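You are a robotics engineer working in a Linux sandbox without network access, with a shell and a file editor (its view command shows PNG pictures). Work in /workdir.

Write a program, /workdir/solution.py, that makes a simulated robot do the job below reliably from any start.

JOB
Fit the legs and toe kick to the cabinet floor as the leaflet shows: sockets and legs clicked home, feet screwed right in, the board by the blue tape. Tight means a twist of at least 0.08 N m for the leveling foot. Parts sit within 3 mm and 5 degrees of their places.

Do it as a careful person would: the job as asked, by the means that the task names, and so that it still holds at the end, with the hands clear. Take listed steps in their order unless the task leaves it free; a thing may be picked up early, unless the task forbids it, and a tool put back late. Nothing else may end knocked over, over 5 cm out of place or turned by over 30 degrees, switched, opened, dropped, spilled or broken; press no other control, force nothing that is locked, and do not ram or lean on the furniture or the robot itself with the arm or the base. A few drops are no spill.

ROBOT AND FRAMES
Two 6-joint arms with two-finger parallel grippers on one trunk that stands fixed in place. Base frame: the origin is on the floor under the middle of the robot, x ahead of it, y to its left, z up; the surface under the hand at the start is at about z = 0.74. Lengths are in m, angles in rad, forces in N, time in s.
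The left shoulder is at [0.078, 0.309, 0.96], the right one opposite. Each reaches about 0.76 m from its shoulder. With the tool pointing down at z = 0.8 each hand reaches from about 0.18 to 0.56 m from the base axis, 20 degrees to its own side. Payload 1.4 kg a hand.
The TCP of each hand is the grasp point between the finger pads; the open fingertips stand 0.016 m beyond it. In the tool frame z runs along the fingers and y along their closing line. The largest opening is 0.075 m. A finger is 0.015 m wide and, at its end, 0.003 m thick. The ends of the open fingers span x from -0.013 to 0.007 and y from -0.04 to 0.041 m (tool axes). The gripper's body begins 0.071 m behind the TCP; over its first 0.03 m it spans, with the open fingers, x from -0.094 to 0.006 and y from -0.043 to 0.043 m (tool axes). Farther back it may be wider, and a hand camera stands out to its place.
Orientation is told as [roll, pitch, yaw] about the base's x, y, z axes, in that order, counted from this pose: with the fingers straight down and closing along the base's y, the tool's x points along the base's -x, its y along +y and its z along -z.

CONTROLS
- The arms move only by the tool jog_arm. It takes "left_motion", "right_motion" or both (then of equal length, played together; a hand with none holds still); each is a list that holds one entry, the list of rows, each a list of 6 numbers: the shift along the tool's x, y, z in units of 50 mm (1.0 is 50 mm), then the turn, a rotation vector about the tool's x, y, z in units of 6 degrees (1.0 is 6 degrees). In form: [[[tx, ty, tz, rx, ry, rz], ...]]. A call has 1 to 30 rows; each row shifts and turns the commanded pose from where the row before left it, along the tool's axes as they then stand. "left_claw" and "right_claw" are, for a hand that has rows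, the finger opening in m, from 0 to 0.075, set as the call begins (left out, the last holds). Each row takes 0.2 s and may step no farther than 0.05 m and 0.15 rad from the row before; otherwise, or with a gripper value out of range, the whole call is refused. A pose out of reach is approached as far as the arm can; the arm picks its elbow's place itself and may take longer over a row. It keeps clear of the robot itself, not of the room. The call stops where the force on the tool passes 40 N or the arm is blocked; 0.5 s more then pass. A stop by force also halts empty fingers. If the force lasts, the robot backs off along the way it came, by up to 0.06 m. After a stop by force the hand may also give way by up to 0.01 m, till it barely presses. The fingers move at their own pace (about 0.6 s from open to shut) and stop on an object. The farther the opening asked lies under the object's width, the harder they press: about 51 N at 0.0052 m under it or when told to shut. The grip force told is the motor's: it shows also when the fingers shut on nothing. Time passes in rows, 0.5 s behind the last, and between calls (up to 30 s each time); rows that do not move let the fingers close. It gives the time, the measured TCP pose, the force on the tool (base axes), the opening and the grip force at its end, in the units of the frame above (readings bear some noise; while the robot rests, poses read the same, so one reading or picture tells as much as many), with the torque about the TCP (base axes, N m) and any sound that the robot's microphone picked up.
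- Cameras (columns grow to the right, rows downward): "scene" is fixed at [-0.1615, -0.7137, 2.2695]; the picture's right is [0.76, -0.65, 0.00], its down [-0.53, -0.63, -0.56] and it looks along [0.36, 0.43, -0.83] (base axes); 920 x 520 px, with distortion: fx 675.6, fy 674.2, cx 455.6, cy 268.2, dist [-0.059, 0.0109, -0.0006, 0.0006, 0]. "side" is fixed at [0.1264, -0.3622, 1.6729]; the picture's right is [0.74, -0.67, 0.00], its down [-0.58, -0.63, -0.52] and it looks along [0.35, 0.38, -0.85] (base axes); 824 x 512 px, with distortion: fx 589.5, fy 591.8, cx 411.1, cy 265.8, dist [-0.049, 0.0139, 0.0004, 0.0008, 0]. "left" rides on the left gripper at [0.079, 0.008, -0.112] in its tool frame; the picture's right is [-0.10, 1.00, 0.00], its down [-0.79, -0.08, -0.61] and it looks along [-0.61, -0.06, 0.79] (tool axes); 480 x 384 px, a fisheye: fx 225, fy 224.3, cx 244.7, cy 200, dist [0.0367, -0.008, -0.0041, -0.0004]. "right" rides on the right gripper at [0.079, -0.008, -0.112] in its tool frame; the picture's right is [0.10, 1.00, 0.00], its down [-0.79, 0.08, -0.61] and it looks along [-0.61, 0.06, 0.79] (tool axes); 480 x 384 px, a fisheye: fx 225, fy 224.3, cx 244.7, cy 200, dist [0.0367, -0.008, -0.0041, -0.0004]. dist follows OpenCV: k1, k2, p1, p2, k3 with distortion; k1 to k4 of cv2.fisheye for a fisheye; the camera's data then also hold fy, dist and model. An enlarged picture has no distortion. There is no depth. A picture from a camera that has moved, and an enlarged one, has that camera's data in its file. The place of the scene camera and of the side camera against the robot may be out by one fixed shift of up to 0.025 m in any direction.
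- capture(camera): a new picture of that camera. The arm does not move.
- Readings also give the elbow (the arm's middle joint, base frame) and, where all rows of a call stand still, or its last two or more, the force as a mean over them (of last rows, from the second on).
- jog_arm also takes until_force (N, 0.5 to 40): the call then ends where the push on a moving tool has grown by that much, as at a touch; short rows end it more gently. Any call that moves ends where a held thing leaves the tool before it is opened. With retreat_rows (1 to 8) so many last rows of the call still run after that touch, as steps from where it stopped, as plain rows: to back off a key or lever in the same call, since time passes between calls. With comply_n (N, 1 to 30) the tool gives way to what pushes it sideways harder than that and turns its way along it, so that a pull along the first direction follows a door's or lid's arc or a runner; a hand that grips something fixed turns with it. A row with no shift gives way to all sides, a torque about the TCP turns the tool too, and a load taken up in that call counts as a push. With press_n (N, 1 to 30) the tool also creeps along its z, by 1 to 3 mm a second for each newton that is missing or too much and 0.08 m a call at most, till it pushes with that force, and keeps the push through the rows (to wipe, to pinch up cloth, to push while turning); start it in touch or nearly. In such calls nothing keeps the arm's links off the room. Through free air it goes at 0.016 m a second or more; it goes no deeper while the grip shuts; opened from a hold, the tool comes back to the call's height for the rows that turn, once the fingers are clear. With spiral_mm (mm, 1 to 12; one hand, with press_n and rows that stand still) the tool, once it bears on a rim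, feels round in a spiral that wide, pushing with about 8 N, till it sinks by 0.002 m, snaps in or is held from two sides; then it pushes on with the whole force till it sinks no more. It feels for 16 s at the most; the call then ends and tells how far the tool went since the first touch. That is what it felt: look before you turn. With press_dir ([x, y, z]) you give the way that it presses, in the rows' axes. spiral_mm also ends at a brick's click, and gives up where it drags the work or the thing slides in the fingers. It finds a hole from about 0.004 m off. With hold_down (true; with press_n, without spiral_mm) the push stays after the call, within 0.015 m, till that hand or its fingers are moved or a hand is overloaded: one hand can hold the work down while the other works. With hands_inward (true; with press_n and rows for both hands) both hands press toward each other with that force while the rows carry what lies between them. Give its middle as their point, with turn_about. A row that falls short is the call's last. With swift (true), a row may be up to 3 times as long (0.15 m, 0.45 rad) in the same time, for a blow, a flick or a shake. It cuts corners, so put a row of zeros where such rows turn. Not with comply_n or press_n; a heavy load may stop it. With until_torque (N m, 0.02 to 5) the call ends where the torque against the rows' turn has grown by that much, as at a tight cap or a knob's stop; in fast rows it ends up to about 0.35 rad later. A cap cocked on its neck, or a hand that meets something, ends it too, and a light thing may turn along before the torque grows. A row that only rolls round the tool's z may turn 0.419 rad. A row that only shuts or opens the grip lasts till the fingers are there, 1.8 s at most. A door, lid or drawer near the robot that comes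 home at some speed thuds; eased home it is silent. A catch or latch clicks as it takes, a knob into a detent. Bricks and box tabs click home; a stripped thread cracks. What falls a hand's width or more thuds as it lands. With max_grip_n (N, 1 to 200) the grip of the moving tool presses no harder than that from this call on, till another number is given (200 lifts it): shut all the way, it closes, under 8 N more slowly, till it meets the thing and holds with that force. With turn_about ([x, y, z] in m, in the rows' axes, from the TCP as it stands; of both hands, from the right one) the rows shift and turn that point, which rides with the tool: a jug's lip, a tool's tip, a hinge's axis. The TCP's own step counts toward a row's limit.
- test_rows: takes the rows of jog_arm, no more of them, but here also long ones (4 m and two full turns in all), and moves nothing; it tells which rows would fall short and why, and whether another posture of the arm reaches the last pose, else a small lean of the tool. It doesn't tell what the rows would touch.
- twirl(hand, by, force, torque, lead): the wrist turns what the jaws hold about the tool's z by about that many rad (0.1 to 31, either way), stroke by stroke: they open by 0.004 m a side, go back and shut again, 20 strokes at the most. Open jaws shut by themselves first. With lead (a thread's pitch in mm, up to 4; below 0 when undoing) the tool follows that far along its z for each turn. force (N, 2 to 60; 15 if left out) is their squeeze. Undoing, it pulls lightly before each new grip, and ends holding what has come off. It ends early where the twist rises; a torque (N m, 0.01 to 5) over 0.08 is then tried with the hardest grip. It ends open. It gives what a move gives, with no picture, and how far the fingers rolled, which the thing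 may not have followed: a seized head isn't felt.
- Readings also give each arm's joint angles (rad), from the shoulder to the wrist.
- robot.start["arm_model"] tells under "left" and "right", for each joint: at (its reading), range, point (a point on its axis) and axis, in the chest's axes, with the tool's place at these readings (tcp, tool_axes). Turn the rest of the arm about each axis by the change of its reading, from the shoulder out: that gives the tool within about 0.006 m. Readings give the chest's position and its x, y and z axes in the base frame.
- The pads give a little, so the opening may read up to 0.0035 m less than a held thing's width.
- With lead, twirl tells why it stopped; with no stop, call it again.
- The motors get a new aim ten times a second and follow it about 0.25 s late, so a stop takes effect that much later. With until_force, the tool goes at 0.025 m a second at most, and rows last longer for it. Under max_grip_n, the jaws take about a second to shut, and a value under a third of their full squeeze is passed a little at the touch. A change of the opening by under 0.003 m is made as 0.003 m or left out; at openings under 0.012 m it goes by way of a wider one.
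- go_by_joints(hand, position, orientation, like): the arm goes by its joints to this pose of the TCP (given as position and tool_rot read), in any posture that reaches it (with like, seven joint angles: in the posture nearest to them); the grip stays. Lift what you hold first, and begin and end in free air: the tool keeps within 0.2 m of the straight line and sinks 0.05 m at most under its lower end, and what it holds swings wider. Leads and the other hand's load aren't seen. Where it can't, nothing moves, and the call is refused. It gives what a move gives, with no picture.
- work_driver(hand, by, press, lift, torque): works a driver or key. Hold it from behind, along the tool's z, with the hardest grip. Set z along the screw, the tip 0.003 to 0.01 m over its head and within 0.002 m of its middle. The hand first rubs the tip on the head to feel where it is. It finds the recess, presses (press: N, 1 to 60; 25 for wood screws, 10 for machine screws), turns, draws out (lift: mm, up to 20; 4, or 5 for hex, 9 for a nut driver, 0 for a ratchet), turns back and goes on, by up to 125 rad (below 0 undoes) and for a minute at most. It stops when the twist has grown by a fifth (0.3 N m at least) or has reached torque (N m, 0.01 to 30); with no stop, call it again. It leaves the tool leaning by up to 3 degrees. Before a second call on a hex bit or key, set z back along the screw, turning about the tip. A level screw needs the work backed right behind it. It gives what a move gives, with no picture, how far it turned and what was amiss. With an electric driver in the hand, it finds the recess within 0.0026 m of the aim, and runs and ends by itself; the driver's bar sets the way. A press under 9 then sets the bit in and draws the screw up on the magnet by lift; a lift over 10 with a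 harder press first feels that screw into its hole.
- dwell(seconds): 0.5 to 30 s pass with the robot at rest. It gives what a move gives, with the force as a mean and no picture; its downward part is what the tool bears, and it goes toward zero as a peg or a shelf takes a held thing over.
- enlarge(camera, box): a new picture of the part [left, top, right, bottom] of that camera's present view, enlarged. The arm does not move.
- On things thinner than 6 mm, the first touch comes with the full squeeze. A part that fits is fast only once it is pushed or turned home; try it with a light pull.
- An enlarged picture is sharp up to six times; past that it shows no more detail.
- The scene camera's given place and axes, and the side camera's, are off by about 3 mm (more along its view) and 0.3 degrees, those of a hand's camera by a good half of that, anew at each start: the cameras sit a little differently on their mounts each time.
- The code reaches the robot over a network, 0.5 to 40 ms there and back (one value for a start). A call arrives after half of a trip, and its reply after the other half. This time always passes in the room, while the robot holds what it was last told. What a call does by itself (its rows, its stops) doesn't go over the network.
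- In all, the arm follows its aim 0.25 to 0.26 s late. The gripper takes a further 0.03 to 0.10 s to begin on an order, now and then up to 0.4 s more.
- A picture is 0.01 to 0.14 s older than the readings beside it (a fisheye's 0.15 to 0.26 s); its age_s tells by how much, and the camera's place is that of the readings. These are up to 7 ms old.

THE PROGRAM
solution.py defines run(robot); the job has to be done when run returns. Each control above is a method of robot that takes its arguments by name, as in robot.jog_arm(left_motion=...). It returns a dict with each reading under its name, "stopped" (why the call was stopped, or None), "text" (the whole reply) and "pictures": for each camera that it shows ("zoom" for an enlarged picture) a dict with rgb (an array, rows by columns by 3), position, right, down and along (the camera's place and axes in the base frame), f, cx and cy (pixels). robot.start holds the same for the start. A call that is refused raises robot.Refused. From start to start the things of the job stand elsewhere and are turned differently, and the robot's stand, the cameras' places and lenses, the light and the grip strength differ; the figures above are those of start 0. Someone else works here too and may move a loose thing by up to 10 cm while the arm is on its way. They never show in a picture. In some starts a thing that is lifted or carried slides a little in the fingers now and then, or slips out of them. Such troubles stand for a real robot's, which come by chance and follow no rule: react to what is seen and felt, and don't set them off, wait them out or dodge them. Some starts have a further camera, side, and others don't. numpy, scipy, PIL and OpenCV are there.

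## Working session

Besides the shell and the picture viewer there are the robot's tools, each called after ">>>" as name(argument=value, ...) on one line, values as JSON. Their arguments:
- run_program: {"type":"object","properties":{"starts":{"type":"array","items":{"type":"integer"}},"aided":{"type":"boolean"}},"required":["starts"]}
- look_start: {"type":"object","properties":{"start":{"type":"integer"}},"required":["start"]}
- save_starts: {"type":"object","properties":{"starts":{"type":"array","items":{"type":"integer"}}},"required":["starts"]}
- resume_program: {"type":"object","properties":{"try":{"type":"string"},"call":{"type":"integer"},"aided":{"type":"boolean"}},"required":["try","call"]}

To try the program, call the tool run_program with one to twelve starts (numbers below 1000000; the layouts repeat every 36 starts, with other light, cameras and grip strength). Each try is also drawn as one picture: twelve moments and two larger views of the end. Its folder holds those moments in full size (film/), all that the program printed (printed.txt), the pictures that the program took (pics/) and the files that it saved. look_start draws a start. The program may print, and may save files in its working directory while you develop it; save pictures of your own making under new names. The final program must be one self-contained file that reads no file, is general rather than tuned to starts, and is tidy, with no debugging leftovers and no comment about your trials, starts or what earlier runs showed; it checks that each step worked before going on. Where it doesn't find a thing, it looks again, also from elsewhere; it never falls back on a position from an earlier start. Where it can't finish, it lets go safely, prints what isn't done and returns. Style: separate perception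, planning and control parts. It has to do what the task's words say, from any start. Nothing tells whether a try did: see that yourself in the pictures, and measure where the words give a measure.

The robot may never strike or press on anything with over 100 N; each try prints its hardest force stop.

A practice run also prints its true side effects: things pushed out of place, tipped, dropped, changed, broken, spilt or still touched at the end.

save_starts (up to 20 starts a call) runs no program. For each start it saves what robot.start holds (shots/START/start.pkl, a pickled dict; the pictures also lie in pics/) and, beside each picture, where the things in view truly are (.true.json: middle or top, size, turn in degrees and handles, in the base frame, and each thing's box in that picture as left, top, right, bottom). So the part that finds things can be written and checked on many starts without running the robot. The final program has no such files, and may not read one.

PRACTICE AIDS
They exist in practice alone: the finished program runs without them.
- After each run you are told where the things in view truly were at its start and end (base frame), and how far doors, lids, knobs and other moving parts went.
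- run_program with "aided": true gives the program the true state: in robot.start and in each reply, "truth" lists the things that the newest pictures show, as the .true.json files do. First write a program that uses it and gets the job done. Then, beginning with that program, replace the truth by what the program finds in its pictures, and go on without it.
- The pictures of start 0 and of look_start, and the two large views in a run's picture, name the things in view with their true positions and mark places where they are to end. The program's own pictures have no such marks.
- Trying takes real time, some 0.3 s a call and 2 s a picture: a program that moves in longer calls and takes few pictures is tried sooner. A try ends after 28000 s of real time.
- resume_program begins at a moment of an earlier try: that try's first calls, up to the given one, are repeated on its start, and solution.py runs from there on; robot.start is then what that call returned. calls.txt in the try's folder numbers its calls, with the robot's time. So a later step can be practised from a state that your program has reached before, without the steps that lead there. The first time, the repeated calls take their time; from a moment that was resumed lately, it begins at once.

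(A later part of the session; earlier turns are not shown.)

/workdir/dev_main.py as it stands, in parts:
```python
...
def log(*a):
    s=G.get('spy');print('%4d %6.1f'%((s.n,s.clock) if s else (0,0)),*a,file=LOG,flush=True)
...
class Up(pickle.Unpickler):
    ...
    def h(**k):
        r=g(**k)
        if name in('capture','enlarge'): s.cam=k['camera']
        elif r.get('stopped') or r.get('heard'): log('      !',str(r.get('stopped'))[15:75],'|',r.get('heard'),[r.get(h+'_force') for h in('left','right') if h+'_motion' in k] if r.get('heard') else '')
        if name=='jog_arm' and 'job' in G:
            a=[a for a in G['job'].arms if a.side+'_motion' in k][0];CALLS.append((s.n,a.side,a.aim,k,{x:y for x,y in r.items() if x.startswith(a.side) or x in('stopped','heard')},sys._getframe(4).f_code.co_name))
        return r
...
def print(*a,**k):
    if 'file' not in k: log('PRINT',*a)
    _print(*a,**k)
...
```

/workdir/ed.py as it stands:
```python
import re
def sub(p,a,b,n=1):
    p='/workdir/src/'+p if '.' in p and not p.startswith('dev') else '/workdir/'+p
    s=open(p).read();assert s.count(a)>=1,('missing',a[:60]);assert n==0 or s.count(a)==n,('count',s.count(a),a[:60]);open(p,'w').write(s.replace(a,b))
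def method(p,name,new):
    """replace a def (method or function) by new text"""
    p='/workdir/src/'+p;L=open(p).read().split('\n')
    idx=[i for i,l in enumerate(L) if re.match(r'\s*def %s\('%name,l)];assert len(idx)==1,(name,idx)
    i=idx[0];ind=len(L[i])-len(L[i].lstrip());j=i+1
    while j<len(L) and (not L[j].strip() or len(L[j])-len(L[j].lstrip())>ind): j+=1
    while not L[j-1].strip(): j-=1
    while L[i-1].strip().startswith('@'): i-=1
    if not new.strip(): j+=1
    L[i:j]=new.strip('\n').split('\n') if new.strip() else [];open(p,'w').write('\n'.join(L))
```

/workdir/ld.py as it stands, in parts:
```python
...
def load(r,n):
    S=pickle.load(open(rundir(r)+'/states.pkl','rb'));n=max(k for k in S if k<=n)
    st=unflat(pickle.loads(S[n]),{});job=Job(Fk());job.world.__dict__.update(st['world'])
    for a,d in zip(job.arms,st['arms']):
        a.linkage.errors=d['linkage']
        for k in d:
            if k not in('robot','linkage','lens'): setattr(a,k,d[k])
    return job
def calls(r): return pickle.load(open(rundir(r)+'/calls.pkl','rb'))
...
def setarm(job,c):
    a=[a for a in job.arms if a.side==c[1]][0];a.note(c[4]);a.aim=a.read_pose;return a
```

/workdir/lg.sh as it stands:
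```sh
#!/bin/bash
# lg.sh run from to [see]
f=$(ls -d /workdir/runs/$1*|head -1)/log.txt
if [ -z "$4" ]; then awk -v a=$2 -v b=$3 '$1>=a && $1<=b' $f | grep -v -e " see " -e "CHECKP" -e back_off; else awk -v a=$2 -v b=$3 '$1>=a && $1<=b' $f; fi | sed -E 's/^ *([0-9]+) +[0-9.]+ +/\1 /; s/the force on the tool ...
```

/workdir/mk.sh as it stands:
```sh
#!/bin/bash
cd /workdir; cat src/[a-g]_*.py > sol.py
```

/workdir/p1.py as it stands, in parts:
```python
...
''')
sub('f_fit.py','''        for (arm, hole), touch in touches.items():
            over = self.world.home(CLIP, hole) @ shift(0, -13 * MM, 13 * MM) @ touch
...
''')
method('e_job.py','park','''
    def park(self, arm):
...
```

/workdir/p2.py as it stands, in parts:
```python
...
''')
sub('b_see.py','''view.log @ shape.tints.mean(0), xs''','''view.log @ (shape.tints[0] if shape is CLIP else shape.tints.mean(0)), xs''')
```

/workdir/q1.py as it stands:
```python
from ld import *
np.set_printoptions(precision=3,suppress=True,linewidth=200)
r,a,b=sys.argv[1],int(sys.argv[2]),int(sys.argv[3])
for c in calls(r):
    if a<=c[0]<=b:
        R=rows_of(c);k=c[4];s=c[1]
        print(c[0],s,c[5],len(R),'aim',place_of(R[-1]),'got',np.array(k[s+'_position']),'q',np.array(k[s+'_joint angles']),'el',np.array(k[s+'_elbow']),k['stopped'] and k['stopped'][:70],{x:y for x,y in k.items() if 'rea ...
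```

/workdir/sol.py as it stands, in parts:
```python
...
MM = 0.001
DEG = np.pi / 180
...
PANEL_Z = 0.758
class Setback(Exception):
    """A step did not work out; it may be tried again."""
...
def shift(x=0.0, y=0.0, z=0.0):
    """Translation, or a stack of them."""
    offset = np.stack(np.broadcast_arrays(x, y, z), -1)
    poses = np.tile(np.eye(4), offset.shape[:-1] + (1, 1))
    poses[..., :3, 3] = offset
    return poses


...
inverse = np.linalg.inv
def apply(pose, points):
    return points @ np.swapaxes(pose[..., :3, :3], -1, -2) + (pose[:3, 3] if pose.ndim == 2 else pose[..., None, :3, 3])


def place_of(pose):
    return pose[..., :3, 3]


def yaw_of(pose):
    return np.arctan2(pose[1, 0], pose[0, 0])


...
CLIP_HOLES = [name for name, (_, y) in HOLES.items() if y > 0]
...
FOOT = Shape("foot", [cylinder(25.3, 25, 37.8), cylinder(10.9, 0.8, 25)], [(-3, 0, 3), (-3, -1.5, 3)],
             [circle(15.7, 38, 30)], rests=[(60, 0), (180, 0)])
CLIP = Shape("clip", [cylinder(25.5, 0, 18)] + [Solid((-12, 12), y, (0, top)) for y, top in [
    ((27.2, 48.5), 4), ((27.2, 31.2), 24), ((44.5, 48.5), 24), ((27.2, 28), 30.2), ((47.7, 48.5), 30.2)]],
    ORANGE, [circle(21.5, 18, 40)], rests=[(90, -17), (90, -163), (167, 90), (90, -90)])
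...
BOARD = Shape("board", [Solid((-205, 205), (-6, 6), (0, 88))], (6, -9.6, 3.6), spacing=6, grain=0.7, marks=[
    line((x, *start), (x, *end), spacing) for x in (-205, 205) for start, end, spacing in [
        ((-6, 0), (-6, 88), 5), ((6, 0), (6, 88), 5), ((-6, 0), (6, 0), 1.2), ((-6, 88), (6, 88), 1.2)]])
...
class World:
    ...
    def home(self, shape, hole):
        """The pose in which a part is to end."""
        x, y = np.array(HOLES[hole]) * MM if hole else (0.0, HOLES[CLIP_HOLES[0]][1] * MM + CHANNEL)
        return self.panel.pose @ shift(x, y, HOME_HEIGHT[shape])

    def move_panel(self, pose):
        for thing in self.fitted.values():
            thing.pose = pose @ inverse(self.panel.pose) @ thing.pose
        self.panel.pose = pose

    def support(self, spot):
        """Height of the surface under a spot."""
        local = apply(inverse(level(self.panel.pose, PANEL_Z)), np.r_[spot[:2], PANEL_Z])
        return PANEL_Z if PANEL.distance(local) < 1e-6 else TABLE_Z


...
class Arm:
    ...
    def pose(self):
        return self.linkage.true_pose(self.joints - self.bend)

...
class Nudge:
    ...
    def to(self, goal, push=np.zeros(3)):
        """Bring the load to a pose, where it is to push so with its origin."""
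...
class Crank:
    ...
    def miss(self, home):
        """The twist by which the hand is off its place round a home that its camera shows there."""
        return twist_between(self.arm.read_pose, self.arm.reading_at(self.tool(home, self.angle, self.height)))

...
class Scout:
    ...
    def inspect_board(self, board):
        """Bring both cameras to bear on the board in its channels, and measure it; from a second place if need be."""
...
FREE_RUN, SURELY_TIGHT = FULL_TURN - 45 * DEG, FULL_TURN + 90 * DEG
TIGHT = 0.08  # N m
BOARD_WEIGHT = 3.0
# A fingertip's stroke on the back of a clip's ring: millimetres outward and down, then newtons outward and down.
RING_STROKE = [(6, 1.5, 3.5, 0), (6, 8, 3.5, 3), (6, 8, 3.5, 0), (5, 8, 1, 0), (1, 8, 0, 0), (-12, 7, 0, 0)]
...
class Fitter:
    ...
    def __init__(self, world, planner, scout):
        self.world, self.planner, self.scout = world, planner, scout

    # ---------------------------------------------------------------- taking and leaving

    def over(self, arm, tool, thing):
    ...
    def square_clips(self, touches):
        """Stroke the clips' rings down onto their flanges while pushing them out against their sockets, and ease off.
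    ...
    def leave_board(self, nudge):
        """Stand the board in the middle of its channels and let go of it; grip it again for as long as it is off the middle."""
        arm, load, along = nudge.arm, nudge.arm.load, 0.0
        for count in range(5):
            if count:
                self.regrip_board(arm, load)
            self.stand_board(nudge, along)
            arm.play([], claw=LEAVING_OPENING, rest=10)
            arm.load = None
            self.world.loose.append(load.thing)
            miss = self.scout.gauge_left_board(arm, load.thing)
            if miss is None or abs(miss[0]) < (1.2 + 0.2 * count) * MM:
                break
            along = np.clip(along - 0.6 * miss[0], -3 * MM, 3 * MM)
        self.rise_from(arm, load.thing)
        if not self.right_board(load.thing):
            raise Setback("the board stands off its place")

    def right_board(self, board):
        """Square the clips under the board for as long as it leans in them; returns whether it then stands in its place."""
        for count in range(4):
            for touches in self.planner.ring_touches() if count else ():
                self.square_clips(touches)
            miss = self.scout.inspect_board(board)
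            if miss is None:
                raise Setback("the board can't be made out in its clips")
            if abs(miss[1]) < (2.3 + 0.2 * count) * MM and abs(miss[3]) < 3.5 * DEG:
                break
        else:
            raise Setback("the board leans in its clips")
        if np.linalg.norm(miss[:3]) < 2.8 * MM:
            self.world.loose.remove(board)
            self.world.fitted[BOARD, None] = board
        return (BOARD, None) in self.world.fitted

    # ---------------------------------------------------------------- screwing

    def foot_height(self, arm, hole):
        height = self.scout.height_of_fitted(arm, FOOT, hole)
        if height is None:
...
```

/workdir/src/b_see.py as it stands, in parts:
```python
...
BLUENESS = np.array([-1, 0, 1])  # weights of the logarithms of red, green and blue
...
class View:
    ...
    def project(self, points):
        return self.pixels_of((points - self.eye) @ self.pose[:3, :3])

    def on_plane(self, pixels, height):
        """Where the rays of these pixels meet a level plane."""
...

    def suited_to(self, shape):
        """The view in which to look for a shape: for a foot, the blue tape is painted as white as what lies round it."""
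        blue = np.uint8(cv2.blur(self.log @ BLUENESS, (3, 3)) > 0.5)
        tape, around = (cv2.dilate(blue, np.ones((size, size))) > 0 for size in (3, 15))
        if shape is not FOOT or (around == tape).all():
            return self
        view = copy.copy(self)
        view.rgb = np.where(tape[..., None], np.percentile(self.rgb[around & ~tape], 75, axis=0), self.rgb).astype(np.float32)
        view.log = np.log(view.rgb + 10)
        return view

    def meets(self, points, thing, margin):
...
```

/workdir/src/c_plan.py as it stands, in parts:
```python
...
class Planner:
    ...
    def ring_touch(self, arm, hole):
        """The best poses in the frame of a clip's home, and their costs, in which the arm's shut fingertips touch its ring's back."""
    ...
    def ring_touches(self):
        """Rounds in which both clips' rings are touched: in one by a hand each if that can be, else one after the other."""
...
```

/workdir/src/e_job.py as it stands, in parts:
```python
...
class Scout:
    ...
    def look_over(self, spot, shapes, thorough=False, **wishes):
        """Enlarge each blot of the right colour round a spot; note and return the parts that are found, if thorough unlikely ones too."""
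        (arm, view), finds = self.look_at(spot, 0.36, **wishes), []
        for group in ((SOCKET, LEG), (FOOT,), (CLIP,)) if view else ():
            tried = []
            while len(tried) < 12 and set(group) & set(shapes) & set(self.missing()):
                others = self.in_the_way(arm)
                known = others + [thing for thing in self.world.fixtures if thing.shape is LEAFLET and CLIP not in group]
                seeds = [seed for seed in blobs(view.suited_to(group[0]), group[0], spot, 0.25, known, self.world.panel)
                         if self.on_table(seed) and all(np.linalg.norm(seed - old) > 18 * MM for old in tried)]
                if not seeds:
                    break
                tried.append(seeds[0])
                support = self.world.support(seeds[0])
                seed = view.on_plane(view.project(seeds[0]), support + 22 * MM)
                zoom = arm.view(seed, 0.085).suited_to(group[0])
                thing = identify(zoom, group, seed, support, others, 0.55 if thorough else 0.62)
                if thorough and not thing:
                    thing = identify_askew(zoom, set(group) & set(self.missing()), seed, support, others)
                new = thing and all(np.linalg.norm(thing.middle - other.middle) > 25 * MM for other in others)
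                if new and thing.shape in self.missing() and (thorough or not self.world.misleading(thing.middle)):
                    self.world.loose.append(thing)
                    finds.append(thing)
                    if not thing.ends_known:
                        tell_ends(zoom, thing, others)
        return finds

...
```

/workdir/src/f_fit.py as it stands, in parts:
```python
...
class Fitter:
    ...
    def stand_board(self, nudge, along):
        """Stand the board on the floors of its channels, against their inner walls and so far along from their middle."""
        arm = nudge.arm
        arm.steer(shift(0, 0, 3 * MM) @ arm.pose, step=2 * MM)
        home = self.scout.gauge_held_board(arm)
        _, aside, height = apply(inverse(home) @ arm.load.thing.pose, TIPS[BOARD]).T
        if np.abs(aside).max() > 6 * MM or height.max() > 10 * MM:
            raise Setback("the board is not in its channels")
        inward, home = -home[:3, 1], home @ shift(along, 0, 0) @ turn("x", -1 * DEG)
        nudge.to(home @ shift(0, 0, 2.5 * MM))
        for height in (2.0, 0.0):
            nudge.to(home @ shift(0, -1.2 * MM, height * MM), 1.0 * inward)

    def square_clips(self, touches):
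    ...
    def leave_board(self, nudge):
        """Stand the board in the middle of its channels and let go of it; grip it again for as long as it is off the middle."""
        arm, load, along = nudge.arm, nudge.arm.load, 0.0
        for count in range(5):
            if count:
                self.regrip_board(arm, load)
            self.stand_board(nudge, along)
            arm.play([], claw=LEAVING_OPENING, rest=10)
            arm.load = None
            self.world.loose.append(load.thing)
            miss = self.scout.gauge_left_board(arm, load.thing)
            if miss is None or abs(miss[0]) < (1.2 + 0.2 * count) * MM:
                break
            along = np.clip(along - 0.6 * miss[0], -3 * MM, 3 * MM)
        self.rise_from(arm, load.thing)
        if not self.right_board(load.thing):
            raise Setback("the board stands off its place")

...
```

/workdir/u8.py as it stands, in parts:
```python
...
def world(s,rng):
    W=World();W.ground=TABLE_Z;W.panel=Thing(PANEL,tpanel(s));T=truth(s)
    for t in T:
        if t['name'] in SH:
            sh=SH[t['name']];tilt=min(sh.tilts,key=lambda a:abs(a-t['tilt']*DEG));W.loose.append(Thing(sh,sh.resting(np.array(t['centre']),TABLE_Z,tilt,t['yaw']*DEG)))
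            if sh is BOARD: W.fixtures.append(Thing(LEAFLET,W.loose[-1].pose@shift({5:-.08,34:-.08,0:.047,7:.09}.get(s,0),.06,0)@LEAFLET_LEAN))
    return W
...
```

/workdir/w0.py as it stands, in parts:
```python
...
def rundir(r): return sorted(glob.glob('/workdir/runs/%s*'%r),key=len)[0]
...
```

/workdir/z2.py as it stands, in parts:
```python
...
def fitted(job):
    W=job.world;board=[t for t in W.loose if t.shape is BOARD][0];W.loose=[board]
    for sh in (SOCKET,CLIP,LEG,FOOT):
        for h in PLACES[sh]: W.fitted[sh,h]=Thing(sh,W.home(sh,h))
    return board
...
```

View /workdir/v/a.png

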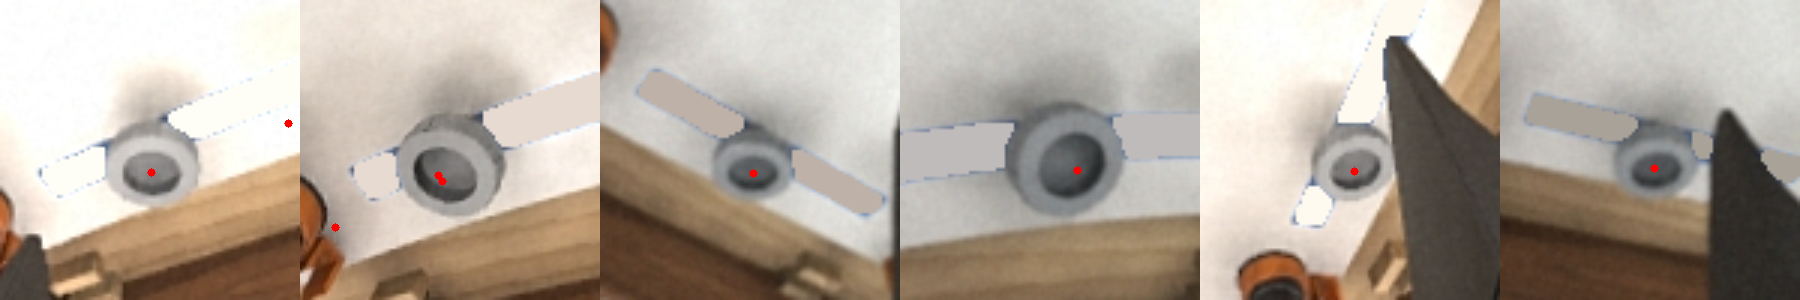

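```bash
cd /workdir; cat > p3.py <<'E'
from ed import sub,method
method('b_see.py','suited_to','''
    def suited_to(self, shape):
        """The view in which to look for a shape. The blue tape would pass for a foot, so for that it is painted white."""
        if shape is not FOOT:
            return self
        view, tape = copy.copy(self), cv2.dilate(np.uint8(cv2.blur(self.log @ BLUENESS, (3, 3)) > 0.5), None)
        white = cv2.dilate(cv2.blur(self.rgb, (5, 5)), np.ones((self.size[0] // 5,) * 2, np.uint8))
        view.rgb = np.where(tape[..., None], white, self.rgb)
        view.log = np.log(view.rgb + 10)
        return view
''')
sub('e_job.py','''                support = self.world.support(seeds[0])
''','''                support = self.world.support(view.on_plane(view.project(seeds[0]), PANEL_Z + 22 * MM))
''')
E
python p3.py; ./mk.sh; export OMP_NUM_THREADS=1; (python q13.py | cut -c1-200 | awk '{print $1,$3,$(NF-8),$(NF-5),$(NF-2)}' | tr '\n' ';' > v/q13.txt) & ./lg.sh 065_start231 1415 1493 1 | grep -v "see.*panel" | cut -c1-130; awk '/^class Nudge/,/^class Crank/' src/d_act.py; wait; cat v/q13.txt
```

```text
1415 see #637 #638 board m0.88 d0.81 v0.44 [-0.4 -1.2 0.5][0.3 -0.1 0.1]
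1415 gauge_held_board > [-2.9 0.4 34.8][4.2 0.5 -0.1] F[0. -0. -2.]
1418 see #639 #640 board m0.87 d0.77 v0.44 [-0.3 -1.0 0.3][0.3 0.1 -0.0]
1418 gauge_held_board > [-0.1 -1.5 32.2][3.3 -0.1 0.3] F[-2. 0. -2.]
1419 go > 13.2/0N d 15.7 off[-1.2 -0.2 -0.1][0.0 -0.3 -0.1] F[3. 0. -2.] T[ 0.04 0.02 -0.06]
1420 !force 
1420 go > 33.2/0N d 30.6 off[-0.8 -0.7 -0.0][-0.1 -0.3 -0.1] F[1. 1. 1.] T[ 0.11 0.03 -0.06]
1421 go > 30.6/5N d 30.2 off[-0.2 0.4 -0.0][0.2 -0.3 -0.1] F[3. 0. 8.] T[ 0.34 0.08 -0.07]
1422 go > 30.6/8N d 30.7 off[0.7 0.7 0.0][0.4 0.3 -0.1] F[-3. 0. 8.] T[ 0.13 0.05 -0.1 ]
1423 go > 30.7/8N d 30.7 off[0.7 0.7 0.0][0.4 0.3 -0.1] F[-3. 0. 8.] T[ 0.09 0.11 -0.1 ]
1428 see #641 #642 board m0.90 d0.81 v0.40 [-0.9 -1.0 0.1][0.4 0.4 -0.0]
1428 gauge_held_board > [0.4 -0.1 1.4][2.9 0.5 0.2] F[-0. 0. -2.]
1434 see #643 #644 board m0.77 d0.68 v0.45 [4.2 1.2 -0.3][-2.8 0.1 0.0]
1434 see #643 #644 board m0.82 d0.74 v0.46 [4.3 -4.1 -0.3][3.8 0.1 -0.0]
1434 gauge_left_board > [4.3 3.3 -0.9][-5.2 0.1 -0.0]
1434 regrip_board left
1436 grip > w 11.8
1437 grip > w 11.7
1440 see #645 #646 board m0.91 d0.79 v0.41 [0.0 -1.2 -2.0][0.3 1.1 -0.2]
1440 gauge_held_board > [2.0 -1.1 2.7][-0.2 0.8 0.1] F[-2. 0. -2.]
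1446 see #647 #648 board m0.76 d0.68 v0.46 [3.1 1.1 -0.2][-2.8 0.1 0.0]
1446 see #647 #648 board m0.79 d0.72 v0.46 [3.3 -4.2 -0.3][4.0 0.1 -0.0]
1446 gauge_left_board > [3.3 3.2 -0.8][-5.0 0.1 0.0]
1446 regrip_board left
1448 grip > w 11.8
1449 grip > w 11.7
1452 see #649 #650 board m0.87 d0.79 v0.41 [0.4 -1.3 -0.9][0.2 0.8 -0.0]
1452 gauge_held_board > [1.9 0.0 1.2][-0.2 0.6 0.1] F[-2. -0. -1.]
1458 see #651 #652 board m0.79 d0.74 v0.46 [2.9 1.8 -0.3][-3.1 0.1 -0.0]
1458 see #651 #652 board m0.80 d0.76 v0.47 [2.8 -3.5 -0.2][3.7 0.1 -0.0]
1458 gauge_left_board > [2.8 3.9 -0.8][-5.3 0.1 -0.0]
1458 regrip_board left
1460 grip > w 11.8
1461 grip > w 11.7
1464 see #653 #654 board m0.92 d0.79 v0.41 [-1.0 -1.2 2.3][0.4 -0.4 -0.0]
1464 gauge_held_board > [-0.1 -0.0 3.1][-0.3 -0.1 -0.0] F[-3. -0. -2.]
1470 see #655 #656 board m0.77 d0.70 v0.45 [2.7 1.3 -0.2][-2.9 0.1 -0.0]
1470 see #655 #656 board m0.82 d0.76 v0.45 [2.8 -3.9 -0.2][3.8 0.1 -0.0]
1470 gauge_left_board > [2.8 3.4 -0.8][-5.2 0.1 -0.0]
1470 regrip_board left
1472 grip > w 11.8
1473 grip > w 11.7
1476 see #657 #658 board m0.89 d0.81 v0.41 [0.4 -1.3 -1.4][0.3 1.0 -0.1]
1476 gauge_held_board > [2.7 -0.4 1.0][-0.1 0.4 0.1] F[4. -0. -2.]
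1482 see #659 #660 board m0.83 d0.77 v0.46 [2.7 1.1 -0.2][-2.5 0.1 -0.0]
1482 see #659 #660 board m0.86 d0.81 v0.46 [2.5 -4.2 -0.2][4.2 0.1 -0.0]
1482 gauge_left_board > [2.5 3.2 -0.7][-4.8 0.1 -0.0]
1488 post_watcher > [112.9 -312.6 338.7]
1491 post_watcher > [399.0 7.4 324.0]
1493 see #663 #665 #666 board m0.84 d0.84 v0.84 [2.4 2.0 -0.9][-3.1 -0.0 -0.0]
1493 see #663 #665 #666 board m0.85 d0.85 v0.84 [2.4 -3.2 -0.6][3.6 -0.0 -0.0]
1493 gauge_left_board > [2.4 4.2 -1.2][-5.4 -0.0 -0.0]
1493 square_clips
class Nudge:
    """A hand's small and exact moves with a load, which allow for the sag and the friction of each joint."""

    TRIALS = np.array([0.5, 0.6, 0.8, 1.6, 1.6, 1.6]) * DEG * np.array(list(itertools.product((-1, 1), repeat=6)))

    def __init__(self, arm):
        """Learn both from a move of all joints to and fro in free air, in the senses that swing the load least."""
        linkage, corners = arm.linkage, apply(arm.load.seat, arm.load.thing.shape.corners)
        middle, lags = linkage.backward(arm.aim), []
        swings = apply(linkage.forward(middle + self.TRIALS), corners) - apply(arm.aim, corners)
        trial = self.TRIALS[np.linalg.norm(swings, axis=2).max(1).argmin()]
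        for sense in (1, -1, 0):
            arm.glide(linkage.forward(middle + sense * trial), step=3 * MM, rest=3)
            lags.append(linkage.backward(arm.aim) - arm.joints)
        self.arm, self.sag, self.friction = arm, (lags[0] + lags[1]) / 2, np.abs(lags[0] - lags[1]) / 2

    def to(self, goal, push=np.zeros(3)):
        """Bring the load to a pose, where it is to push so with its origin."""
        arm, linkage = self.arm, self.arm.linkage
        joints = linkage.read_joints(goal @ inverse(arm.load.seat))
        torques = linkage.torques(joints, push, place_of(arm.load.seat))
        arm.bend = linkage.LINK_GIVE * torques
        senses = np.clip((joints + arm.bend - arm.joints) / (0.03 * DEG), -1, 1)
        arm.glide(linkage.forward(joints + self.sag + self.friction * senses + linkage.MOTOR_GIVE * torques + arm.bend), step=3 * MM)


class Clamp:
    """Hands that move together while the fingertips of each press on something in a direction of their own."""

    def __init__(self, inwards):
        for arm in inwards:
            arm.tare()
        self.inwards, self.starts, self.state = inwards, {arm: arm.pose for arm in inwards}, np.zeros(5)

    @property
    def offset(self):
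        return self.state[:3]

    @property
    def closure(self):
        """By how much the hands have come nearer to each other."""
        return sum((apply(arm.pose, FINGERTIP) - apply(self.starts[arm], FINGERTIP)) @ inward for arm, inward in self.inwards.items())

    def go(self, offset, squeeze, lift=0.0, **options):
        """Shift both hands by an offset from their start, and press with these forces."""
        state = np.r_[offset, squeeze, lift]
        count = int(np.clip(np.abs((state - self.state) / [5 * MM, 5 * MM, 2 * MM, 2, 1]).max(), 4, 28))
        states, self.state = [*np.linspace(self.state, state, count + 1)[1:], state, state], state

        def aim(arm, inward, state):
            pose = shift(*state[:3]) @ self.starts[arm]
            return arm.linkage.within_reach(arm.aim_for(pose, state[3] * inward + state[4] * UP, FINGERTIP, arm.lag))

        if jog({arm: [aim(arm, inward, state) for state in states] for arm, inward in self.inwards.items()}, **options):
            raise Setback("the hands were stopped while they pressed on something")


class Crank:
417 m0.72 [[514.0, [514.0, [515.0,;418 m0.75 [[515.0, [515.0, [515.0,;425 m0.76 776.95] 0.64 [None,;433 m0.67 [[515.0, [515.0, [515.0,;434 m0.66 [[515.0, [515.0, [515.0,;435 m0.67 [[515.0, [515.0, [515.0,;438 m0.75 [[513.0, [513.0, [513.0,;448 m0.80 [[513.0, [513.0, [513.0,;449 m0.78 [[513.0, [513.0, [513.0,;455 m0.60 [[511.0, [511.0, [511.0,;464 m0.71 775.37] 0.19 [None,;482 m0.79 [[513.0, [513.0, [513.0,;484 m0.73 0.25 -0.14 [512.0,;492 m0.77 [[513.0, [513.0, [513.0,;494 m0.75 [[513.0, [513.0, [513.0,;503 m0.70 [[515.0, [515.0, [515.0,;504 m0.74 [[515.0, [515.0, [515.0,;505 m0.82 [[515.0, [515.0, [515.0,;507 m0.84 [[512.0, [512.0, [512.0,;512 m0.79 [[513.0, [514.0, [514.0,;517 m0.90 [[514.0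, [514.0, [514.0,;518 m0.73 [[514.0, [514.0, [514.0,;521 m0.68 [[511.0, [511.0, [511.0,;539 m0.69 [[508.0, [508.0, [508.0,;
```

```bash
cd /workdir; cat > q15.py <<'E'
from ld import *
import re
np.set_printoptions(precision=1,suppress=True,linewidth=200)
for s in list(range(228,240)):
    r='065_start%d'%s;L=open(rundir(r)+'/log.txt').read().split('\n');C=calls(r)
    held=None
    for l in L:
        m=re.match(r'\s*(\d+)\s+\S+\s+gauge_(held|left)_board > \[(\S+) (\S+) (\S+?)\]',l)
        if not m: continue
        n=int(m[1])
        if m[2]=='held': held=(n,float(m[3]));continue
        if held and n-held[0]<9:
            job=load(r,n);P=job.world.panel.pose;cs=[c for c in C if held[0]-3<=c[0]<=n]
            side=cs[0][1];cs=[c for c in cs if c[1]==side];arm=[a for a in job.arms if a.side==side][0]
            xs=[]
            for c in cs:
                setarm(job,c);xs.append(apply(inverse(P),apply(arm.pose,np.array([0,0,.07])))[0]*1000)
            print(s,n,side,'held',held[1],'by joints',np.array(xs[1:])-xs[0]+held[1],'left',m[3])
        held=None
E
OMP_NUM_THREADS=1 python q15.py
```

```text
228 1344 left held -2.0 by joints [-1.9 -0.7  0.  -0.7  0.6] left 1.9
228 1356 left held -1.0 by joints [-3.  -3.7 -3.5 -3.4 -2.8] left -1.9
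228 1368 left held -3.6 by joints [-4.4 -2.2 -0.7 -2.  -0.9] left 0.3
229 1171 left held -0.1 by joints [-0.3  0.   1.  -0.1 -1.5] left 0.3
230 1153 left held 0.3 by joints [ 0.9  0.5  0.  -0.3  1.1] left 0.4
230 1265 left held -2.5 by joints [-2.8  0.2 -0.1 -0.5 -0.2] left 1.0
231 1434 left held 0.4 by joints [0.2 5.5 5.6 5.8 8.7] left 4.3
231 1446 left held 2.0 by joints [0.3 1.3 1.8 2.1 5. ] left 3.3
231 1458 left held 1.9 by joints [0.9 1.2 3.2 2.7 5.3] left 2.8
231 1470 left held -0.1 by joints [-0.2  3.3  4.5  4.   5.2] left 2.8
231 1482 left held 2.7 by joints [2.4 3.3 2.8 2.5 5.3] left 2.5
232 1227 left held -0.1 by joints [-0.3 -0.2  0.9 -0.5  4.4] left 0.9
233 1121 left held -2.0 by joints [-2.3 -0.  -0.3 -0.8 -0.2] left -1.2
233 1133 left held -1.2 by joints [-1.3  1.  -0.2  0.5  2.2] left 0.4
234 1238 left held -0.9 by joints [-0.7  0.6 -0.  -0.   1.2] left -1.2
234 1250 left held -2.5 by joints [-4.6 -0.4 -1.2 -1.6 -0.7] left -0.3
236 1275 left held -0.1 by joints [ 0.1 -0.3 -0.4 -0.1  0.7] left 0.5
237 1391 right held -2.7 by joints [-2.8 -2.1 -3.  -2.6 -7.1] left -1.8
237 1403 right held -0.3 by joints [ 1.   1.8 -0.2  1.3 -2.8] left -0.3
238 1190 left held -0.2 by joints [-1.1 -1.2 -0.8 -1.   0.9] left 0.0
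238 1478 left held -0.5 by joints [-1.   0.4 -0.3  0.7  4.8] left 1.2
239 1283 left held 0.9 by joints [1.5 0.1 0.  1.2 3. ] left 1.3
239 1295 left held 1.5 by joints [ 0.8 -2.1 -1.7 -2.1  1.5] left -1.4
```

```bash
cd /workdir; cat > p3.py <<'E'
from ed import sub,method
sub('f_fit.py','''        nudge.to(home @ shift(0, 0, 2.5 * MM))
        for height in (2.0, 0.0):
            nudge.to(home @ shift(0, -1.2 * MM, height * MM), 1.0 * inward)
''','''        aim = home
        for _ in range(3):
            nudge.to(aim @ shift(0, 0, 2.5 * MM))
            astray = (inverse(home) @ arm.pose @ arm.load.seat)[0, 3]
            if abs(astray) < 1.8 * MM:
                break
            aim = aim @ shift(-0.7 * np.clip(astray, -5 * MM, 5 * MM))
        for height in (2.0, 0.0):
            nudge.to(aim @ shift(0, -1.2 * MM, height * MM), 1.0 * inward)
''')
sub('f_fit.py','np.clip(along - 0.6 * miss[0], -3 * MM, 3 * MM)','np.clip(along - 0.6 * miss[0], -4 * MM, 4 * MM)')
E
python p3.py; ./mk.sh; awk '/def ring_touches/,/def [a-z_]*\(self.*XXXX/' src/c_plan.py | head -48; cat q11.py; ./lg.sh 065_start233 1110 1400 | grep -E "gauge_left|PRINT|square" | head -30; grep -n "52" runs/065_start233/log.txt | grep " ! " | head -3 | cut -c1-250
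```

```text
    def ring_touches(self):
        """Rounds in which both clips' rings are touched: in one by a hand each if that can be, else one after the other."""
        choices = {(arm, hole): self.ring_touch(arm, hole) for arm in self.arms for hole in CLIP_HOLES}
        pairs, axes, hands = list(zip(self.arms, CLIP_HOLES)), [], []
        for arm, hole in pairs:
            tools = self.world.home(CLIP, hole) @ shift(0, -8 * MM, 0) @ choices[arm, hole][0]
            axes.append(link_balls(arm.linkage, arm.linkage.read_joints(tools))[0])
            hands.append(apply(tools, BODY_BALLS[[10, 12, 14, 19], :3]))
        gaps = np.minimum(*(np.linalg.norm(left[:, None, :, None] - right[:, None], axis=-1).min((2, 3)) - least
                            for (left, right), least in ((axes, WRISTS_APART), (hands, 95 * MM))))
        costs = np.add.outer(*(choices[pair][1] for pair in pairs)) + (np.maximum(60 * MM - gaps, 0) / (15 * MM)) ** 2
        costs[gaps < 8 * MM] = np.inf
        if np.isfinite(costs.min()):
            return [{pair: choices[pair][0][index] for pair, index in zip(pairs, np.unravel_index(costs.argmin(), costs.shape))}]
        singles = [min(((arm, hole) for arm in self.arms), key=lambda pair: choices[pair][1][0]) for hole in CLIP_HOLES]
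        return [{pair: choices[pair][0][0]} for pair in singles if np.isfinite(choices[pair][1][0])]

    @staticmethod
    def above(arm, tool, rise):
        """The tool's pose, raised by as much of the rise as the arm can."""
        poses = shift(0, 0, np.linspace(0, rise, 12)) @ tool
        slack = arm.linkage.slack(arm.linkage.read_joints(poses))
        return poses[np.flatnonzero(slack >= min(SLACK / 2, slack[0]))[-1]]

    def way_up(self, arm, rise):
        """The pose to which the hand rises from where it is; at the end of the arm's reach its fingers lean outward on the way."""
        tips = apply(arm.pose, FINGERTIP)
        axis = unit(np.cross(tips - arm.linkage.base, UP))
        leaned = [moved(arm.pose, np.r_[0, 0, 0, lean * axis], tips) for lean in np.arange(4, 21, 4) * DEG]
        tools = [arm.pose] + [tool for tool in leaned if arm.linkage.slack(arm.linkage.read_joints(tool)) > 0]
        return max((self.above(arm, tool, rise) for tool in tools), key=lambda tool: apply(tool, FINGERTIP)[2].round(5))

    def route(self, arm, goal, opening):
        """Joint angles along a free way from where the arm is to the goal's joint angles, with the gaps on it."""
        linkage, start = arm.linkage, arm.joints

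        def lifted(joints, rise, pull):
            pose = linkage.forward(joints)
            inward = unit((linkage.base - place_of(pose)) * [1, 1, 0])
            for extra in np.arange(0, 0.13, 0.02):
                result = linkage.backward(shift(*(rise * UP + (pull + extra) * inward)) @ pose)
                if linkage.slack(result) > min(SLACK, linkage.slack(joints)):
                    return result
            return joints

        def stretch(first, last):
            length = np.linalg.norm(place_of(linkage.forward(first)) - place_of(linkage.forward(last)))
            return np.linspace(first, last, 2 + int(np.abs(last - first).max() / 0.06 + 60 * length), endpoint=False)
from ld import *
import glob,types
for r in ['064_start219','064_start225','064_start226','063_start209','063_start197','064_start223']:
    out=[]
    for c in calls(r):
        k=c[4];s=c[1];m=' '.join(y for x,y in k.items() if 'hand out of reach' in x)
        if m and not k['stopped']:
            a=types.SimpleNamespace(aim=c[2],held_back=True,read_pose=None);R=rows_of(c)
            A=sol.aim_after(a,list(R),m);out.append('%s%.0f'%(c[5][0],1e3*np.linalg.norm(place_of(A)-k[s+'_position'])))
    print(r,*out)
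1121 gauge_left_board > [-1.2 5.6 -0.9][-7.9 0.1 -0.1]
1133 gauge_left_board > [0.4 5.0 -1.0][-6.8 0.1 -0.0]
1146 gauge_left_board > [0.3 4.8 -1.3][-6.2 0.0 0.0]
1146 square_clips
1161 square_clips
1185 gauge_left_board > [0.2 4.7 -1.1][-5.9 -0.0 0.0]
1185 square_clips
1200 square_clips
1224 gauge_left_board > [0.9 2.7 -1.0][-2.8 0.0 0.0]
1224 square_clips
1239 square_clips
1263 gauge_left_board > [1.0 4.6 -1.2][-5.8 0.0 0.0]
1263 PRINT Setback: the board leans in its clips.
1290 gauge_left_board > [0.7 4.4 -1.2][-5.4 -0.0 0.0]
1290 square_clips
1305 square_clips
1329 gauge_left_board > [0.6 4.4 -1.0][-5.6 0.1 0.0]
1329 square_clips
1344 square_clips
1368 gauge_left_board > [0.5 4.4 -1.3][-5.9 0.1 -0.0]
1368 square_clips
1383 square_clips
311: 353  523.8       ! 6 (left hand): the force on the tool changed by as much as w | None 
315: 356  528.6       !  | snap [[-10.1, -2.2, 18.6]]
1394:1529 2544.2       ! 19 (left hand): the force on the tool passed its limit at 52 | None 
```

```bash
cd /workdir; for f in ring_touch panel_pull; do awk -v f="    def $f(" 'index($0,f)==1{p=1;print;next} p&&/^    (def|@)/{exit} p' src/c_plan.py; done; cat > q16.py <<'E'
from ld import *
np.set_printoptions(precision=3,suppress=True,linewidth=200)
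for r,n in (('065_start233',1146),('063_start187',1400),('065_start238',1201)):
    job=load(r,n);W=job.world;P=job.planner;p0=W.panel.pose.copy()
    print(r,place_of(p0),yaw_of(p0)/DEG,'origin',W.panel_origin,[place_of(W.home(CLIP,h)) for h in CLIP_HOLES])
    for d in [(0,0),(-.02,0),(0,-.02),(-.02,-.02),(0,-.04),(-.04,0),(-.028,-.028)]:
        W.move_panel(shift(*d)@p0)
        print(d,[(a.side[0],h[0],round(float(P.ring_touch(a,h)[1][0]),1)) for a in job.arms for h in CLIP_HOLES],[len(t) for t in P.ring_touches()])
E
OMP_NUM_THREADS=1 python q16.py
```

```text
    def ring_touch(self, arm, hole):
        """The best poses in the frame of a clip's home, and their costs, in which the arm's shut fingertips touch its ring's back."""
        home = self.world.home(CLIP, hole)
        choices = np.array(list(itertools.product((0, -15, 15), range(-45, 46, 15), range(20, 71, 10), range(-120, 121, 30))))
        side, heading, pitch, roll = choices.T * DEG
        tools = turn("z", np.pi / 2 + heading) @ turn("y", -pitch) @ FINGERS_DOWN @ turn("z", roll)
        corners = apply(tools, SHUT_TIPS)
        weights = np.exp(corners[..., 1:2] / MM)
        tips = (weights * corners).sum(1) / weights.sum(1)
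        tools = turn("z", side) @ shift(*(np.array([0, -25.5, 12]) * MM - tips).T) @ tools
        touched = [self.world.fitted.get((shape, hole)) for shape in (SOCKET, CLIP)]
        costs = (sum(self.pose_costs(arm, home @ shift(0, -back * MM, -6 * MM) @ tools, 0.0, 20 * MM) for back in (5, 15))
                 + self.pose_costs(arm, home @ shift(0, 3 * MM, -2 * MM) @ tools, 0.0, 0.0, touched)
                 + (side / (15 * DEG)) ** 2 + 0.3 * heading ** 2 + self.random.random(len(tools)) / 2)
        best = np.argsort(costs)[:150]
        return tools[best], costs[best]

    def panel_pull(self, board=None):
        """An arm, the pose in which its shut fingers hook the panel, and the shift that draws the panel nearer.

        That brings the board's place well within reach, and makes room to stand a board that has to be drawn out of its stand.
        None where the panel is near enough as it lies, or may not move any more.
        """
        panel = self.world.panel
        across = panel.pose[:3, 1]
        far = min((place_of(self.world.home(BOARD, None)) - arm.linkage.base for arm in self.arms), key=np.linalg.norm) @ across
        wanted = max(far - 0.505, 54 * MM - self.board_gap(board) if board else 0.0)
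        allowed = 38 * MM - np.linalg.norm(place_of(panel.pose) - self.world.panel_origin)
        others = np.vstack([apply(thing.pose, thing.shape.edges[:, :3])
                            for thing in self.world.things([panel, *self.world.fitted.values()])])
        lengths = [length for length in np.arange(min(wanted, allowed), 8 * MM, -5 * MM)
                   if PANEL.distance(apply(inverse(shift(*-length * across) @ panel.pose), others)).min() > 8 * MM]
        best = (np.inf,)
        for arm in self.arms if lengths else ():
            bearing = np.arctan2(*(apply(panel.pose, np.array([0, 0.135, 0])) - arm.linkage.base)[1::-1])
            choices = np.array(list(itertools.product((-12, 0, 12), (145, 149, 153, 157), range(10, 56, 5), range(-90, 91, 30))))
            along, behind, pitch, roll = (choices * [MM, MM, DEG, DEG]).T
            tips = place_of(panel.pose @ shift(along, behind, -12 * MM))
            tools = shift(*tips.T) @ turn("z", bearing) @ turn("y", -pitch) @ FINGERS_DOWN @ shift(*-FINGERTIP) @ turn("z", roll)
            costs = self.pose_costs(arm, tools, 0.0, 25 * MM) + 100 * (behind - 0.145) + (pitch / (25 * DEG)) ** 2 + 40 * np.abs(along)
            if costs.min() < best[0]:
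                best = costs.min(), arm, tools[costs.argmin()], -lengths[0] * across
        return best[1:] or None

065_start233 [0.219 0.471 0.755] -43.6022041082559 origin [0.226 0.479 0.758] [array([0.16 , 0.634, 0.758]), array([0.385, 0.42 , 0.759])]
(0, 0) [('l', 'l', 6.1), ('l', 'r', 5.5), ('r', 'l', inf), ('r', 'r', inf)] [1, 1]
(-0.02, 0) [('l', 'l', 5.8), ('l', 'r', 5.6), ('r', 'l', inf), ('r', 'r', inf)] [1, 1]
(0, -0.02) [('l', 'l', 5.9), ('l', 'r', 5.6), ('r', 'l', inf), ('r', 'r', inf)] [1, 1]
(-0.02, -0.02) [('l', 'l', 5.9), ('l', 'r', 5.5), ('r', 'l', inf), ('r', 'r', inf)] [1, 1]
(0, -0.04) [('l', 'l', 5.8), ('l', 'r', 5.6), ('r', 'l', inf), ('r', 'r', inf)] [1, 1]
(-0.04, 0) [('l', 'l', 6.0), ('l', 'r', 5.7), ('r', 'l', inf), ('r', 'r', inf)] [1, 1]
(-0.028, -0.028) [('l', 'l', 6.0), ('l', 'r', 5.8), ('r', 'l', inf), ('r', 'r', inf)] [1, 1]
063_start187 [0.38  0.389 0.759] -43.20541415245322 origin [0.378 0.385 0.758] [array([0.32 , 0.552, 0.764]), array([0.546, 0.34 , 0.762])]
(0, 0) [('l', 'l', 6.0), ('l', 'r', 5.7), ('r', 'l', inf), ('r', 'r', inf)] [1, 1]
(-0.02, 0) [('l', 'l', 5.8), ('l', 'r', 5.5), ('r', 'l', inf), ('r', 'r', inf)] [1, 1]
(0, -0.02) [('l', 'l', 5.9), ('l', 'r', 6.0), ('r', 'l', inf), ('r', 'r', inf)] [1, 1]
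(-0.02, -0.02) [('l', 'l', 5.9), ('l', 'r', 5.5), ('r', 'l', inf), ('r', 'r', inf)] [1, 1]
(0, -0.04) [('l', 'l', 5.8), ('l', 'r', 5.6), ('r', 'l', inf), ('r', 'r', inf)] [1, 1]
(-0.04, 0) [('l', 'l', 5.9), ('l', 'r', 5.7), ('r', 'l', inf), ('r', 'r', inf)] [1, 1]
(-0.028, -0.028) [('l', 'l', 6.0), ('l', 'r', 5.8), ('r', 'l', inf), ('r', 'r', inf)] [1, 1]
065_start238 [0.422 0.057 0.758] -88.24877803335076 origin [0.423 0.059 0.758] [array([0.495, 0.215, 0.763]), array([ 0.505, -0.095,  0.763])]
(0, 0) [('l', 'l', 6.1), ('l', 'r', 6.4), ('r', 'l', 7.4), ('r', 'r', 5.2)] [2]
(-0.02, 0) [('l', 'l', 5.8), ('l', 'r', 6.3), ('r', 'l', 7.8), ('r', 'r', 5.0)] [2]
(0, -0.02) [('l', 'l', 6.1), ('l', 'r', 6.6), ('r', 'l', 7.3), ('r', 'r', 5.1)] [2]
(-0.02, -0.02) [('l', 'l', 5.8), ('l', 'r', 6.5), ('r', 'l', 7.3), ('r', 'r', 5.0)] [2]
(0, -0.04) [('l', 'l', 5.7), ('l', 'r', 6.6), ('r', 'l', 7.3), ('r', 'r', 4.9)] [2]
(-0.04, 0) [('l', 'l', 5.9), ('l', 'r', 6.4), ('r', 'l', 7.8), ('r', 'r', 5.0)] [2]
(-0.028, -0.028) [('l', 'l', 5.9), ('l', 'r', 6.7), ('r', 'l', 7.4), ('r', 'r', 5.1)] [2]
```

```bash
cd /workdir; cat > p3.py <<'E'
from ed import sub,method
method('f_fit.py','right_board','''
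    def right_board(self, board):
        """Square the clips under the board for as long as it leans in them; returns False if it has to be moved along them.

        At first it is to stand well within what is allowed; the more strokes that takes, the less of a margin is asked for.
        """
        for count in range(4):
            for touches in self.planner.ring_touches() if count else ():
                self.square_clips(touches)
                self.board_margin = max(self.board_margin - 0.05 * MM, 0.0)
            miss = self.scout.inspect_board(board)
            if miss is None:
                raise Setback("the board can't be made out in its clips")
            if np.linalg.norm(miss[:3]) < ALLOWED - self.board_margin and abs(miss[3]) < 3.5 * DEG:
                self.world.loose.remove(board)
                self.world.fitted[BOARD, None] = board
                return True
            if abs(miss[0]) > max(1.7 * MM, 0.8 * abs(miss[1])):
                return False
        raise Setback("the board leans in its clips")
''')
sub('f_fit.py','''        self.world, self.planner, self.scout = world, planner, scout

    # ---------------------------------------------------------------- taking''','''        self.world, self.planner, self.scout = world, planner, scout
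        self.board_margin = 0.45 * MM

    # ---------------------------------------------------------------- taking''')
sub('f_fit.py','''TIGHT = 0.08  # N m
''','''TIGHT = 0.08  # N m
ALLOWED = 3 * MM  # how far a part may sit from its place
''')
E
python p3.py; ./mk.sh; awk 'length>140' sol.py; export OMP_NUM_THREADS=1; nproc; (timeout 400 python mock.py "[24]" 0 100 2>&1 | tail -4) & (timeout 400 python mock.py "[28]" 0 100 2>&1 | tail -4) & wait; python -m pyflakes sol.py 2>&1 | head
```

```text
1
  File "sol.py", line 2108, in sight
    view = arm.view(thing.middle, shape.radius + 25 * MM).suited_to(shape)
           ^^^^^^^^^^^^^^^^^^^^^^^^^^^^^^^^^^^^^^^^^^^^^^^^^^^^^^^^
AttributeError: 'V' object has no attribute 'suited_to'
  File "sol.py", line 2108, in sight
    view = arm.view(thing.middle, shape.radius + 25 * MM).suited_to(shape)
           ^^^^^^^^^^^^^^^^^^^^^^^^^^^^^^^^^^^^^^^^^^^^^^^^^^^^^^^^
AttributeError: 'V' object has no attribute 'suited_to'
python3.13: No module named pyflakes
```

```bash
cd /workdir; grep -h "gauge_left_board >" runs/06[45]_start*/log.txt | wc -l; for d in runs/06[45]_start2??; do echo -n "${d#runs/} "; grep "gauge_left_board >" $d/log.txt | tail -3 | sed -E 's/.*> //' | tr '\n' ' '; echo; done; ./lg.sh 065_start233 1510 1535 | cut -c1-170; sed -n 1394p runs/065_start233/log.txt; python q1.py 065_start233 1526 1531 2>&1 | cut -c1-200
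```

```text
155
064_start216 [0.8 2.8 -0.7][-4.3 0.0 -0.0] [0.6 2.9 -1.3][-3.9 -0.0 -0.0] [0.5 0.8 -0.5][-0.2 -0.0 0.1] 
064_start217 [0.3 5.6 -0.8][-8.3 0.0 -0.1] [0.4 3.3 -1.2][-4.7 -0.1 -0.0] [0.6 0.9 -0.6][-0.5 -0.0 -0.1] 
064_start218 [0.1 5.7 -0.7][-8.0 0.0 -0.1] [-0.2 3.6 -1.3][-5.3 -0.0 -0.0] [0.1 0.8 -0.3][-0.2 0.0 -0.1] 
064_start219 [-0.4 3.8 -1.5][-5.5 0.0 0.0] [-0.4 3.7 -1.5][-5.5 0.0 -0.0] [-0.5 3.8 -1.5][-5.5 0.0 0.0] 
064_start220 
064_start221 [1.1 4.4 -0.3][-6.1 0.0 -0.0] [0.8 4.6 -1.6][-6.1 -0.0 -0.0] [1.0 1.4 -0.3][-0.5 -0.0 -0.0] 
064_start222 [0.7 5.1 -0.2][-7.0 0.1 -0.1] [-0.0 5.1 -1.6][-6.8 -0.0 0.0] [0.7 1.9 -0.4][-0.9 -0.0 0.1] 
064_start223 
064_start224 [-0.1 5.5 -0.7][-8.1 0.0 -0.0] [0.2 2.8 -0.8][-4.0 0.0 -0.0] [-0.1 0.8 -0.3][-0.3 0.0 -0.1] 
064_start225 [-0.4 5.4 -0.7][-7.9 0.0 -0.1] [-1.3 2.8 -1.3][-4.0 -0.0 -0.0] [-1.4 1.1 -0.4][-1.0 0.0 -0.0] 
064_start226 [3.6 3.0 -0.7][-3.6 0.0 -0.0] [3.5 3.1 -1.0][-3.8 0.0 -0.0] [3.5 3.0 -0.7][-3.6 0.0 -0.0] 
064_start227 [-1.0 5.0 -0.2][-7.0 0.0 -0.1] [-1.3 4.9 -1.5][-6.3 -0.0 -0.0] [-1.1 2.0 -0.7][-1.4 0.0 -0.1] 
065_start228 [0.3 5.2 -0.2][-7.5 0.0 -0.0] [-0.1 2.5 -1.2][-3.9 -0.0 -0.0] [0.1 0.7 -0.4][-0.6 -0.0 -0.0] 
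065_start229 [0.3 5.4 -0.8][-7.6 0.0 -0.0] [0.8 2.8 -1.1][-4.0 0.0 -0.0] [0.6 0.9 -0.7][-0.4 -0.0 -0.0] 
065_start230 [1.0 3.8 -1.0][-4.7 0.1 -0.1] [-2.5 3.4 -1.3][-4.7 -0.0 -0.0] [-2.1 1.3 -0.7][-0.8 -0.0 -0.0] 
065_start231 [2.5 3.2 -0.7][-4.8 0.1 -0.0] [2.4 4.2 -1.2][-5.4 -0.0 -0.0] [2.2 1.6 -0.4][-0.9 0.0 0.0] 
065_start232 [0.9 5.1 -0.8][-7.2 0.1 -0.0] [0.0 4.9 -1.4][-6.5 0.0 0.0] [1.1 1.2 -0.4][-0.3 -0.0 0.1] 
065_start233 [1.1 4.3 -1.0][-4.5 0.0 0.1] [1.0 4.3 -1.0][-4.5 0.0 0.1] [1.0 4.2 -1.0][-4.4 -0.0 0.1] 
065_start234 [-0.3 5.3 -0.2][-7.7 0.0 -0.1] [-0.3 3.1 -1.3][-4.6 -0.1 -0.0] [0.1 0.5 -0.3][-0.0 -0.0 -0.1] 
065_start235 
065_start236 [0.5 3.2 -0.2][-5.1 0.0 -0.0] [0.3 3.4 -1.3][-5.0 -0.0 -0.0] [0.8 1.5 -0.5][-1.5 0.0 -0.1] 
065_start237 [-0.3 4.0 -1.0][-5.2 0.0 -0.0] [-0.8 4.2 -1.3][-5.7 0.0 -0.1] [-0.9 1.1 -0.4][-0.4 0.1 -0.1] 
065_start238 [1.2 3.0 -0.9][-3.2 0.1 -0.1] [1.4 3.1 -0.9][-3.3 0.1 -0.1] [1.0 2.4 -0.7][-1.9 0.1 -0.2] 
065_start239 [-1.4 3.3 -0.2][-5.3 0.0 -0.1] [-1.8 3.5 -1.3][-5.1 -0.0 -0.0] [-0.7 1.0 -0.6][-0.6 0.0 -0.1] 
1510 post_watcher > [404.2 -139.2 204.0]
1512 gauge_left_board > [0.7 4.2 -1.3][-5.4 0.1 -0.0]
1512 square_clips
1521 go > [4.2 4.3 -1.4] [('[4.6 4.8 0.5]', 0.0)]
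1522 go > [4.2 4.3 -7.9] [('[4.3 4.7 -7.8]', 0.0)]
1523 go > [4.2 4.3 -7.9] [('[4.8 4.6 -8.0]', 0.0)]
1524 go > [3.5 3.6 -8.0] [('[4.6 4.2 -8.4]', 0.0)]
1525 go > [0.7 0.7 -8.0] [('[2.1 0.6 -8.4]', 0.0)]
1526 go > [-8.3 -8.6 -7.1] [('[-8.3 -7.6 -7.4]', 0.0)]
1527 square_clips
1529 !force on the tool passed its limit at 52 | None 
1529 PRINT Setback: the left arm did not get through (stopped in row 19 (left hand): the force on the tool passed its limit at 52 N (the readings are 
1534 check_panel
1529 2544.2       ! 19 (left hand): the force on the tool passed its limit at 52 | None 
1526 left g 6 aim [0.122 0.593 0.784] got [0.121 0.598 0.779] q [-1.71   0.517  0.     2.211  0.326  1.075  0.641] el [0.039 0.449 1.189] None {}
1527 left glide 6 aim [0.122 0.592 0.804] got [0.122 0.598 0.799] q [-1.709  0.454  0.     2.201  0.401  1.075  0.642] el [0.041 0.434 1.197] None {}
1528 left travel 30 aim [0.286 0.477 0.908] got [0.287 0.482 0.905] q [-0.572  0.136  0.     1.974  0.902  1.621 -0.504] el [0.107 0.33  1.222] None {}
1529 left travel 22 aim [0.362 0.384 0.806] got [0.369 0.403 0.869] q [ 0.028  0.248  0.     2.164  0.567  2.049 -1.096] el [0.145 0.298 1.216] stopped in row 19 (left hand): the force on the tool pas
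1530 left glide 1 aim [0.369 0.398 0.874] got [0.368 0.393 0.87 ] q [ 0.047  0.237  0.     2.155  0.599  2.021 -1.084] el [0.142 0.296 1.217] None {}
1531 left glide 2 aim [0.368 0.388 0.875] got [0.366 0.381 0.869] q [ 0.065  0.232  0.     2.143  0.635  1.974 -1.061] el [0.14  0.295 1.217] None {}
```

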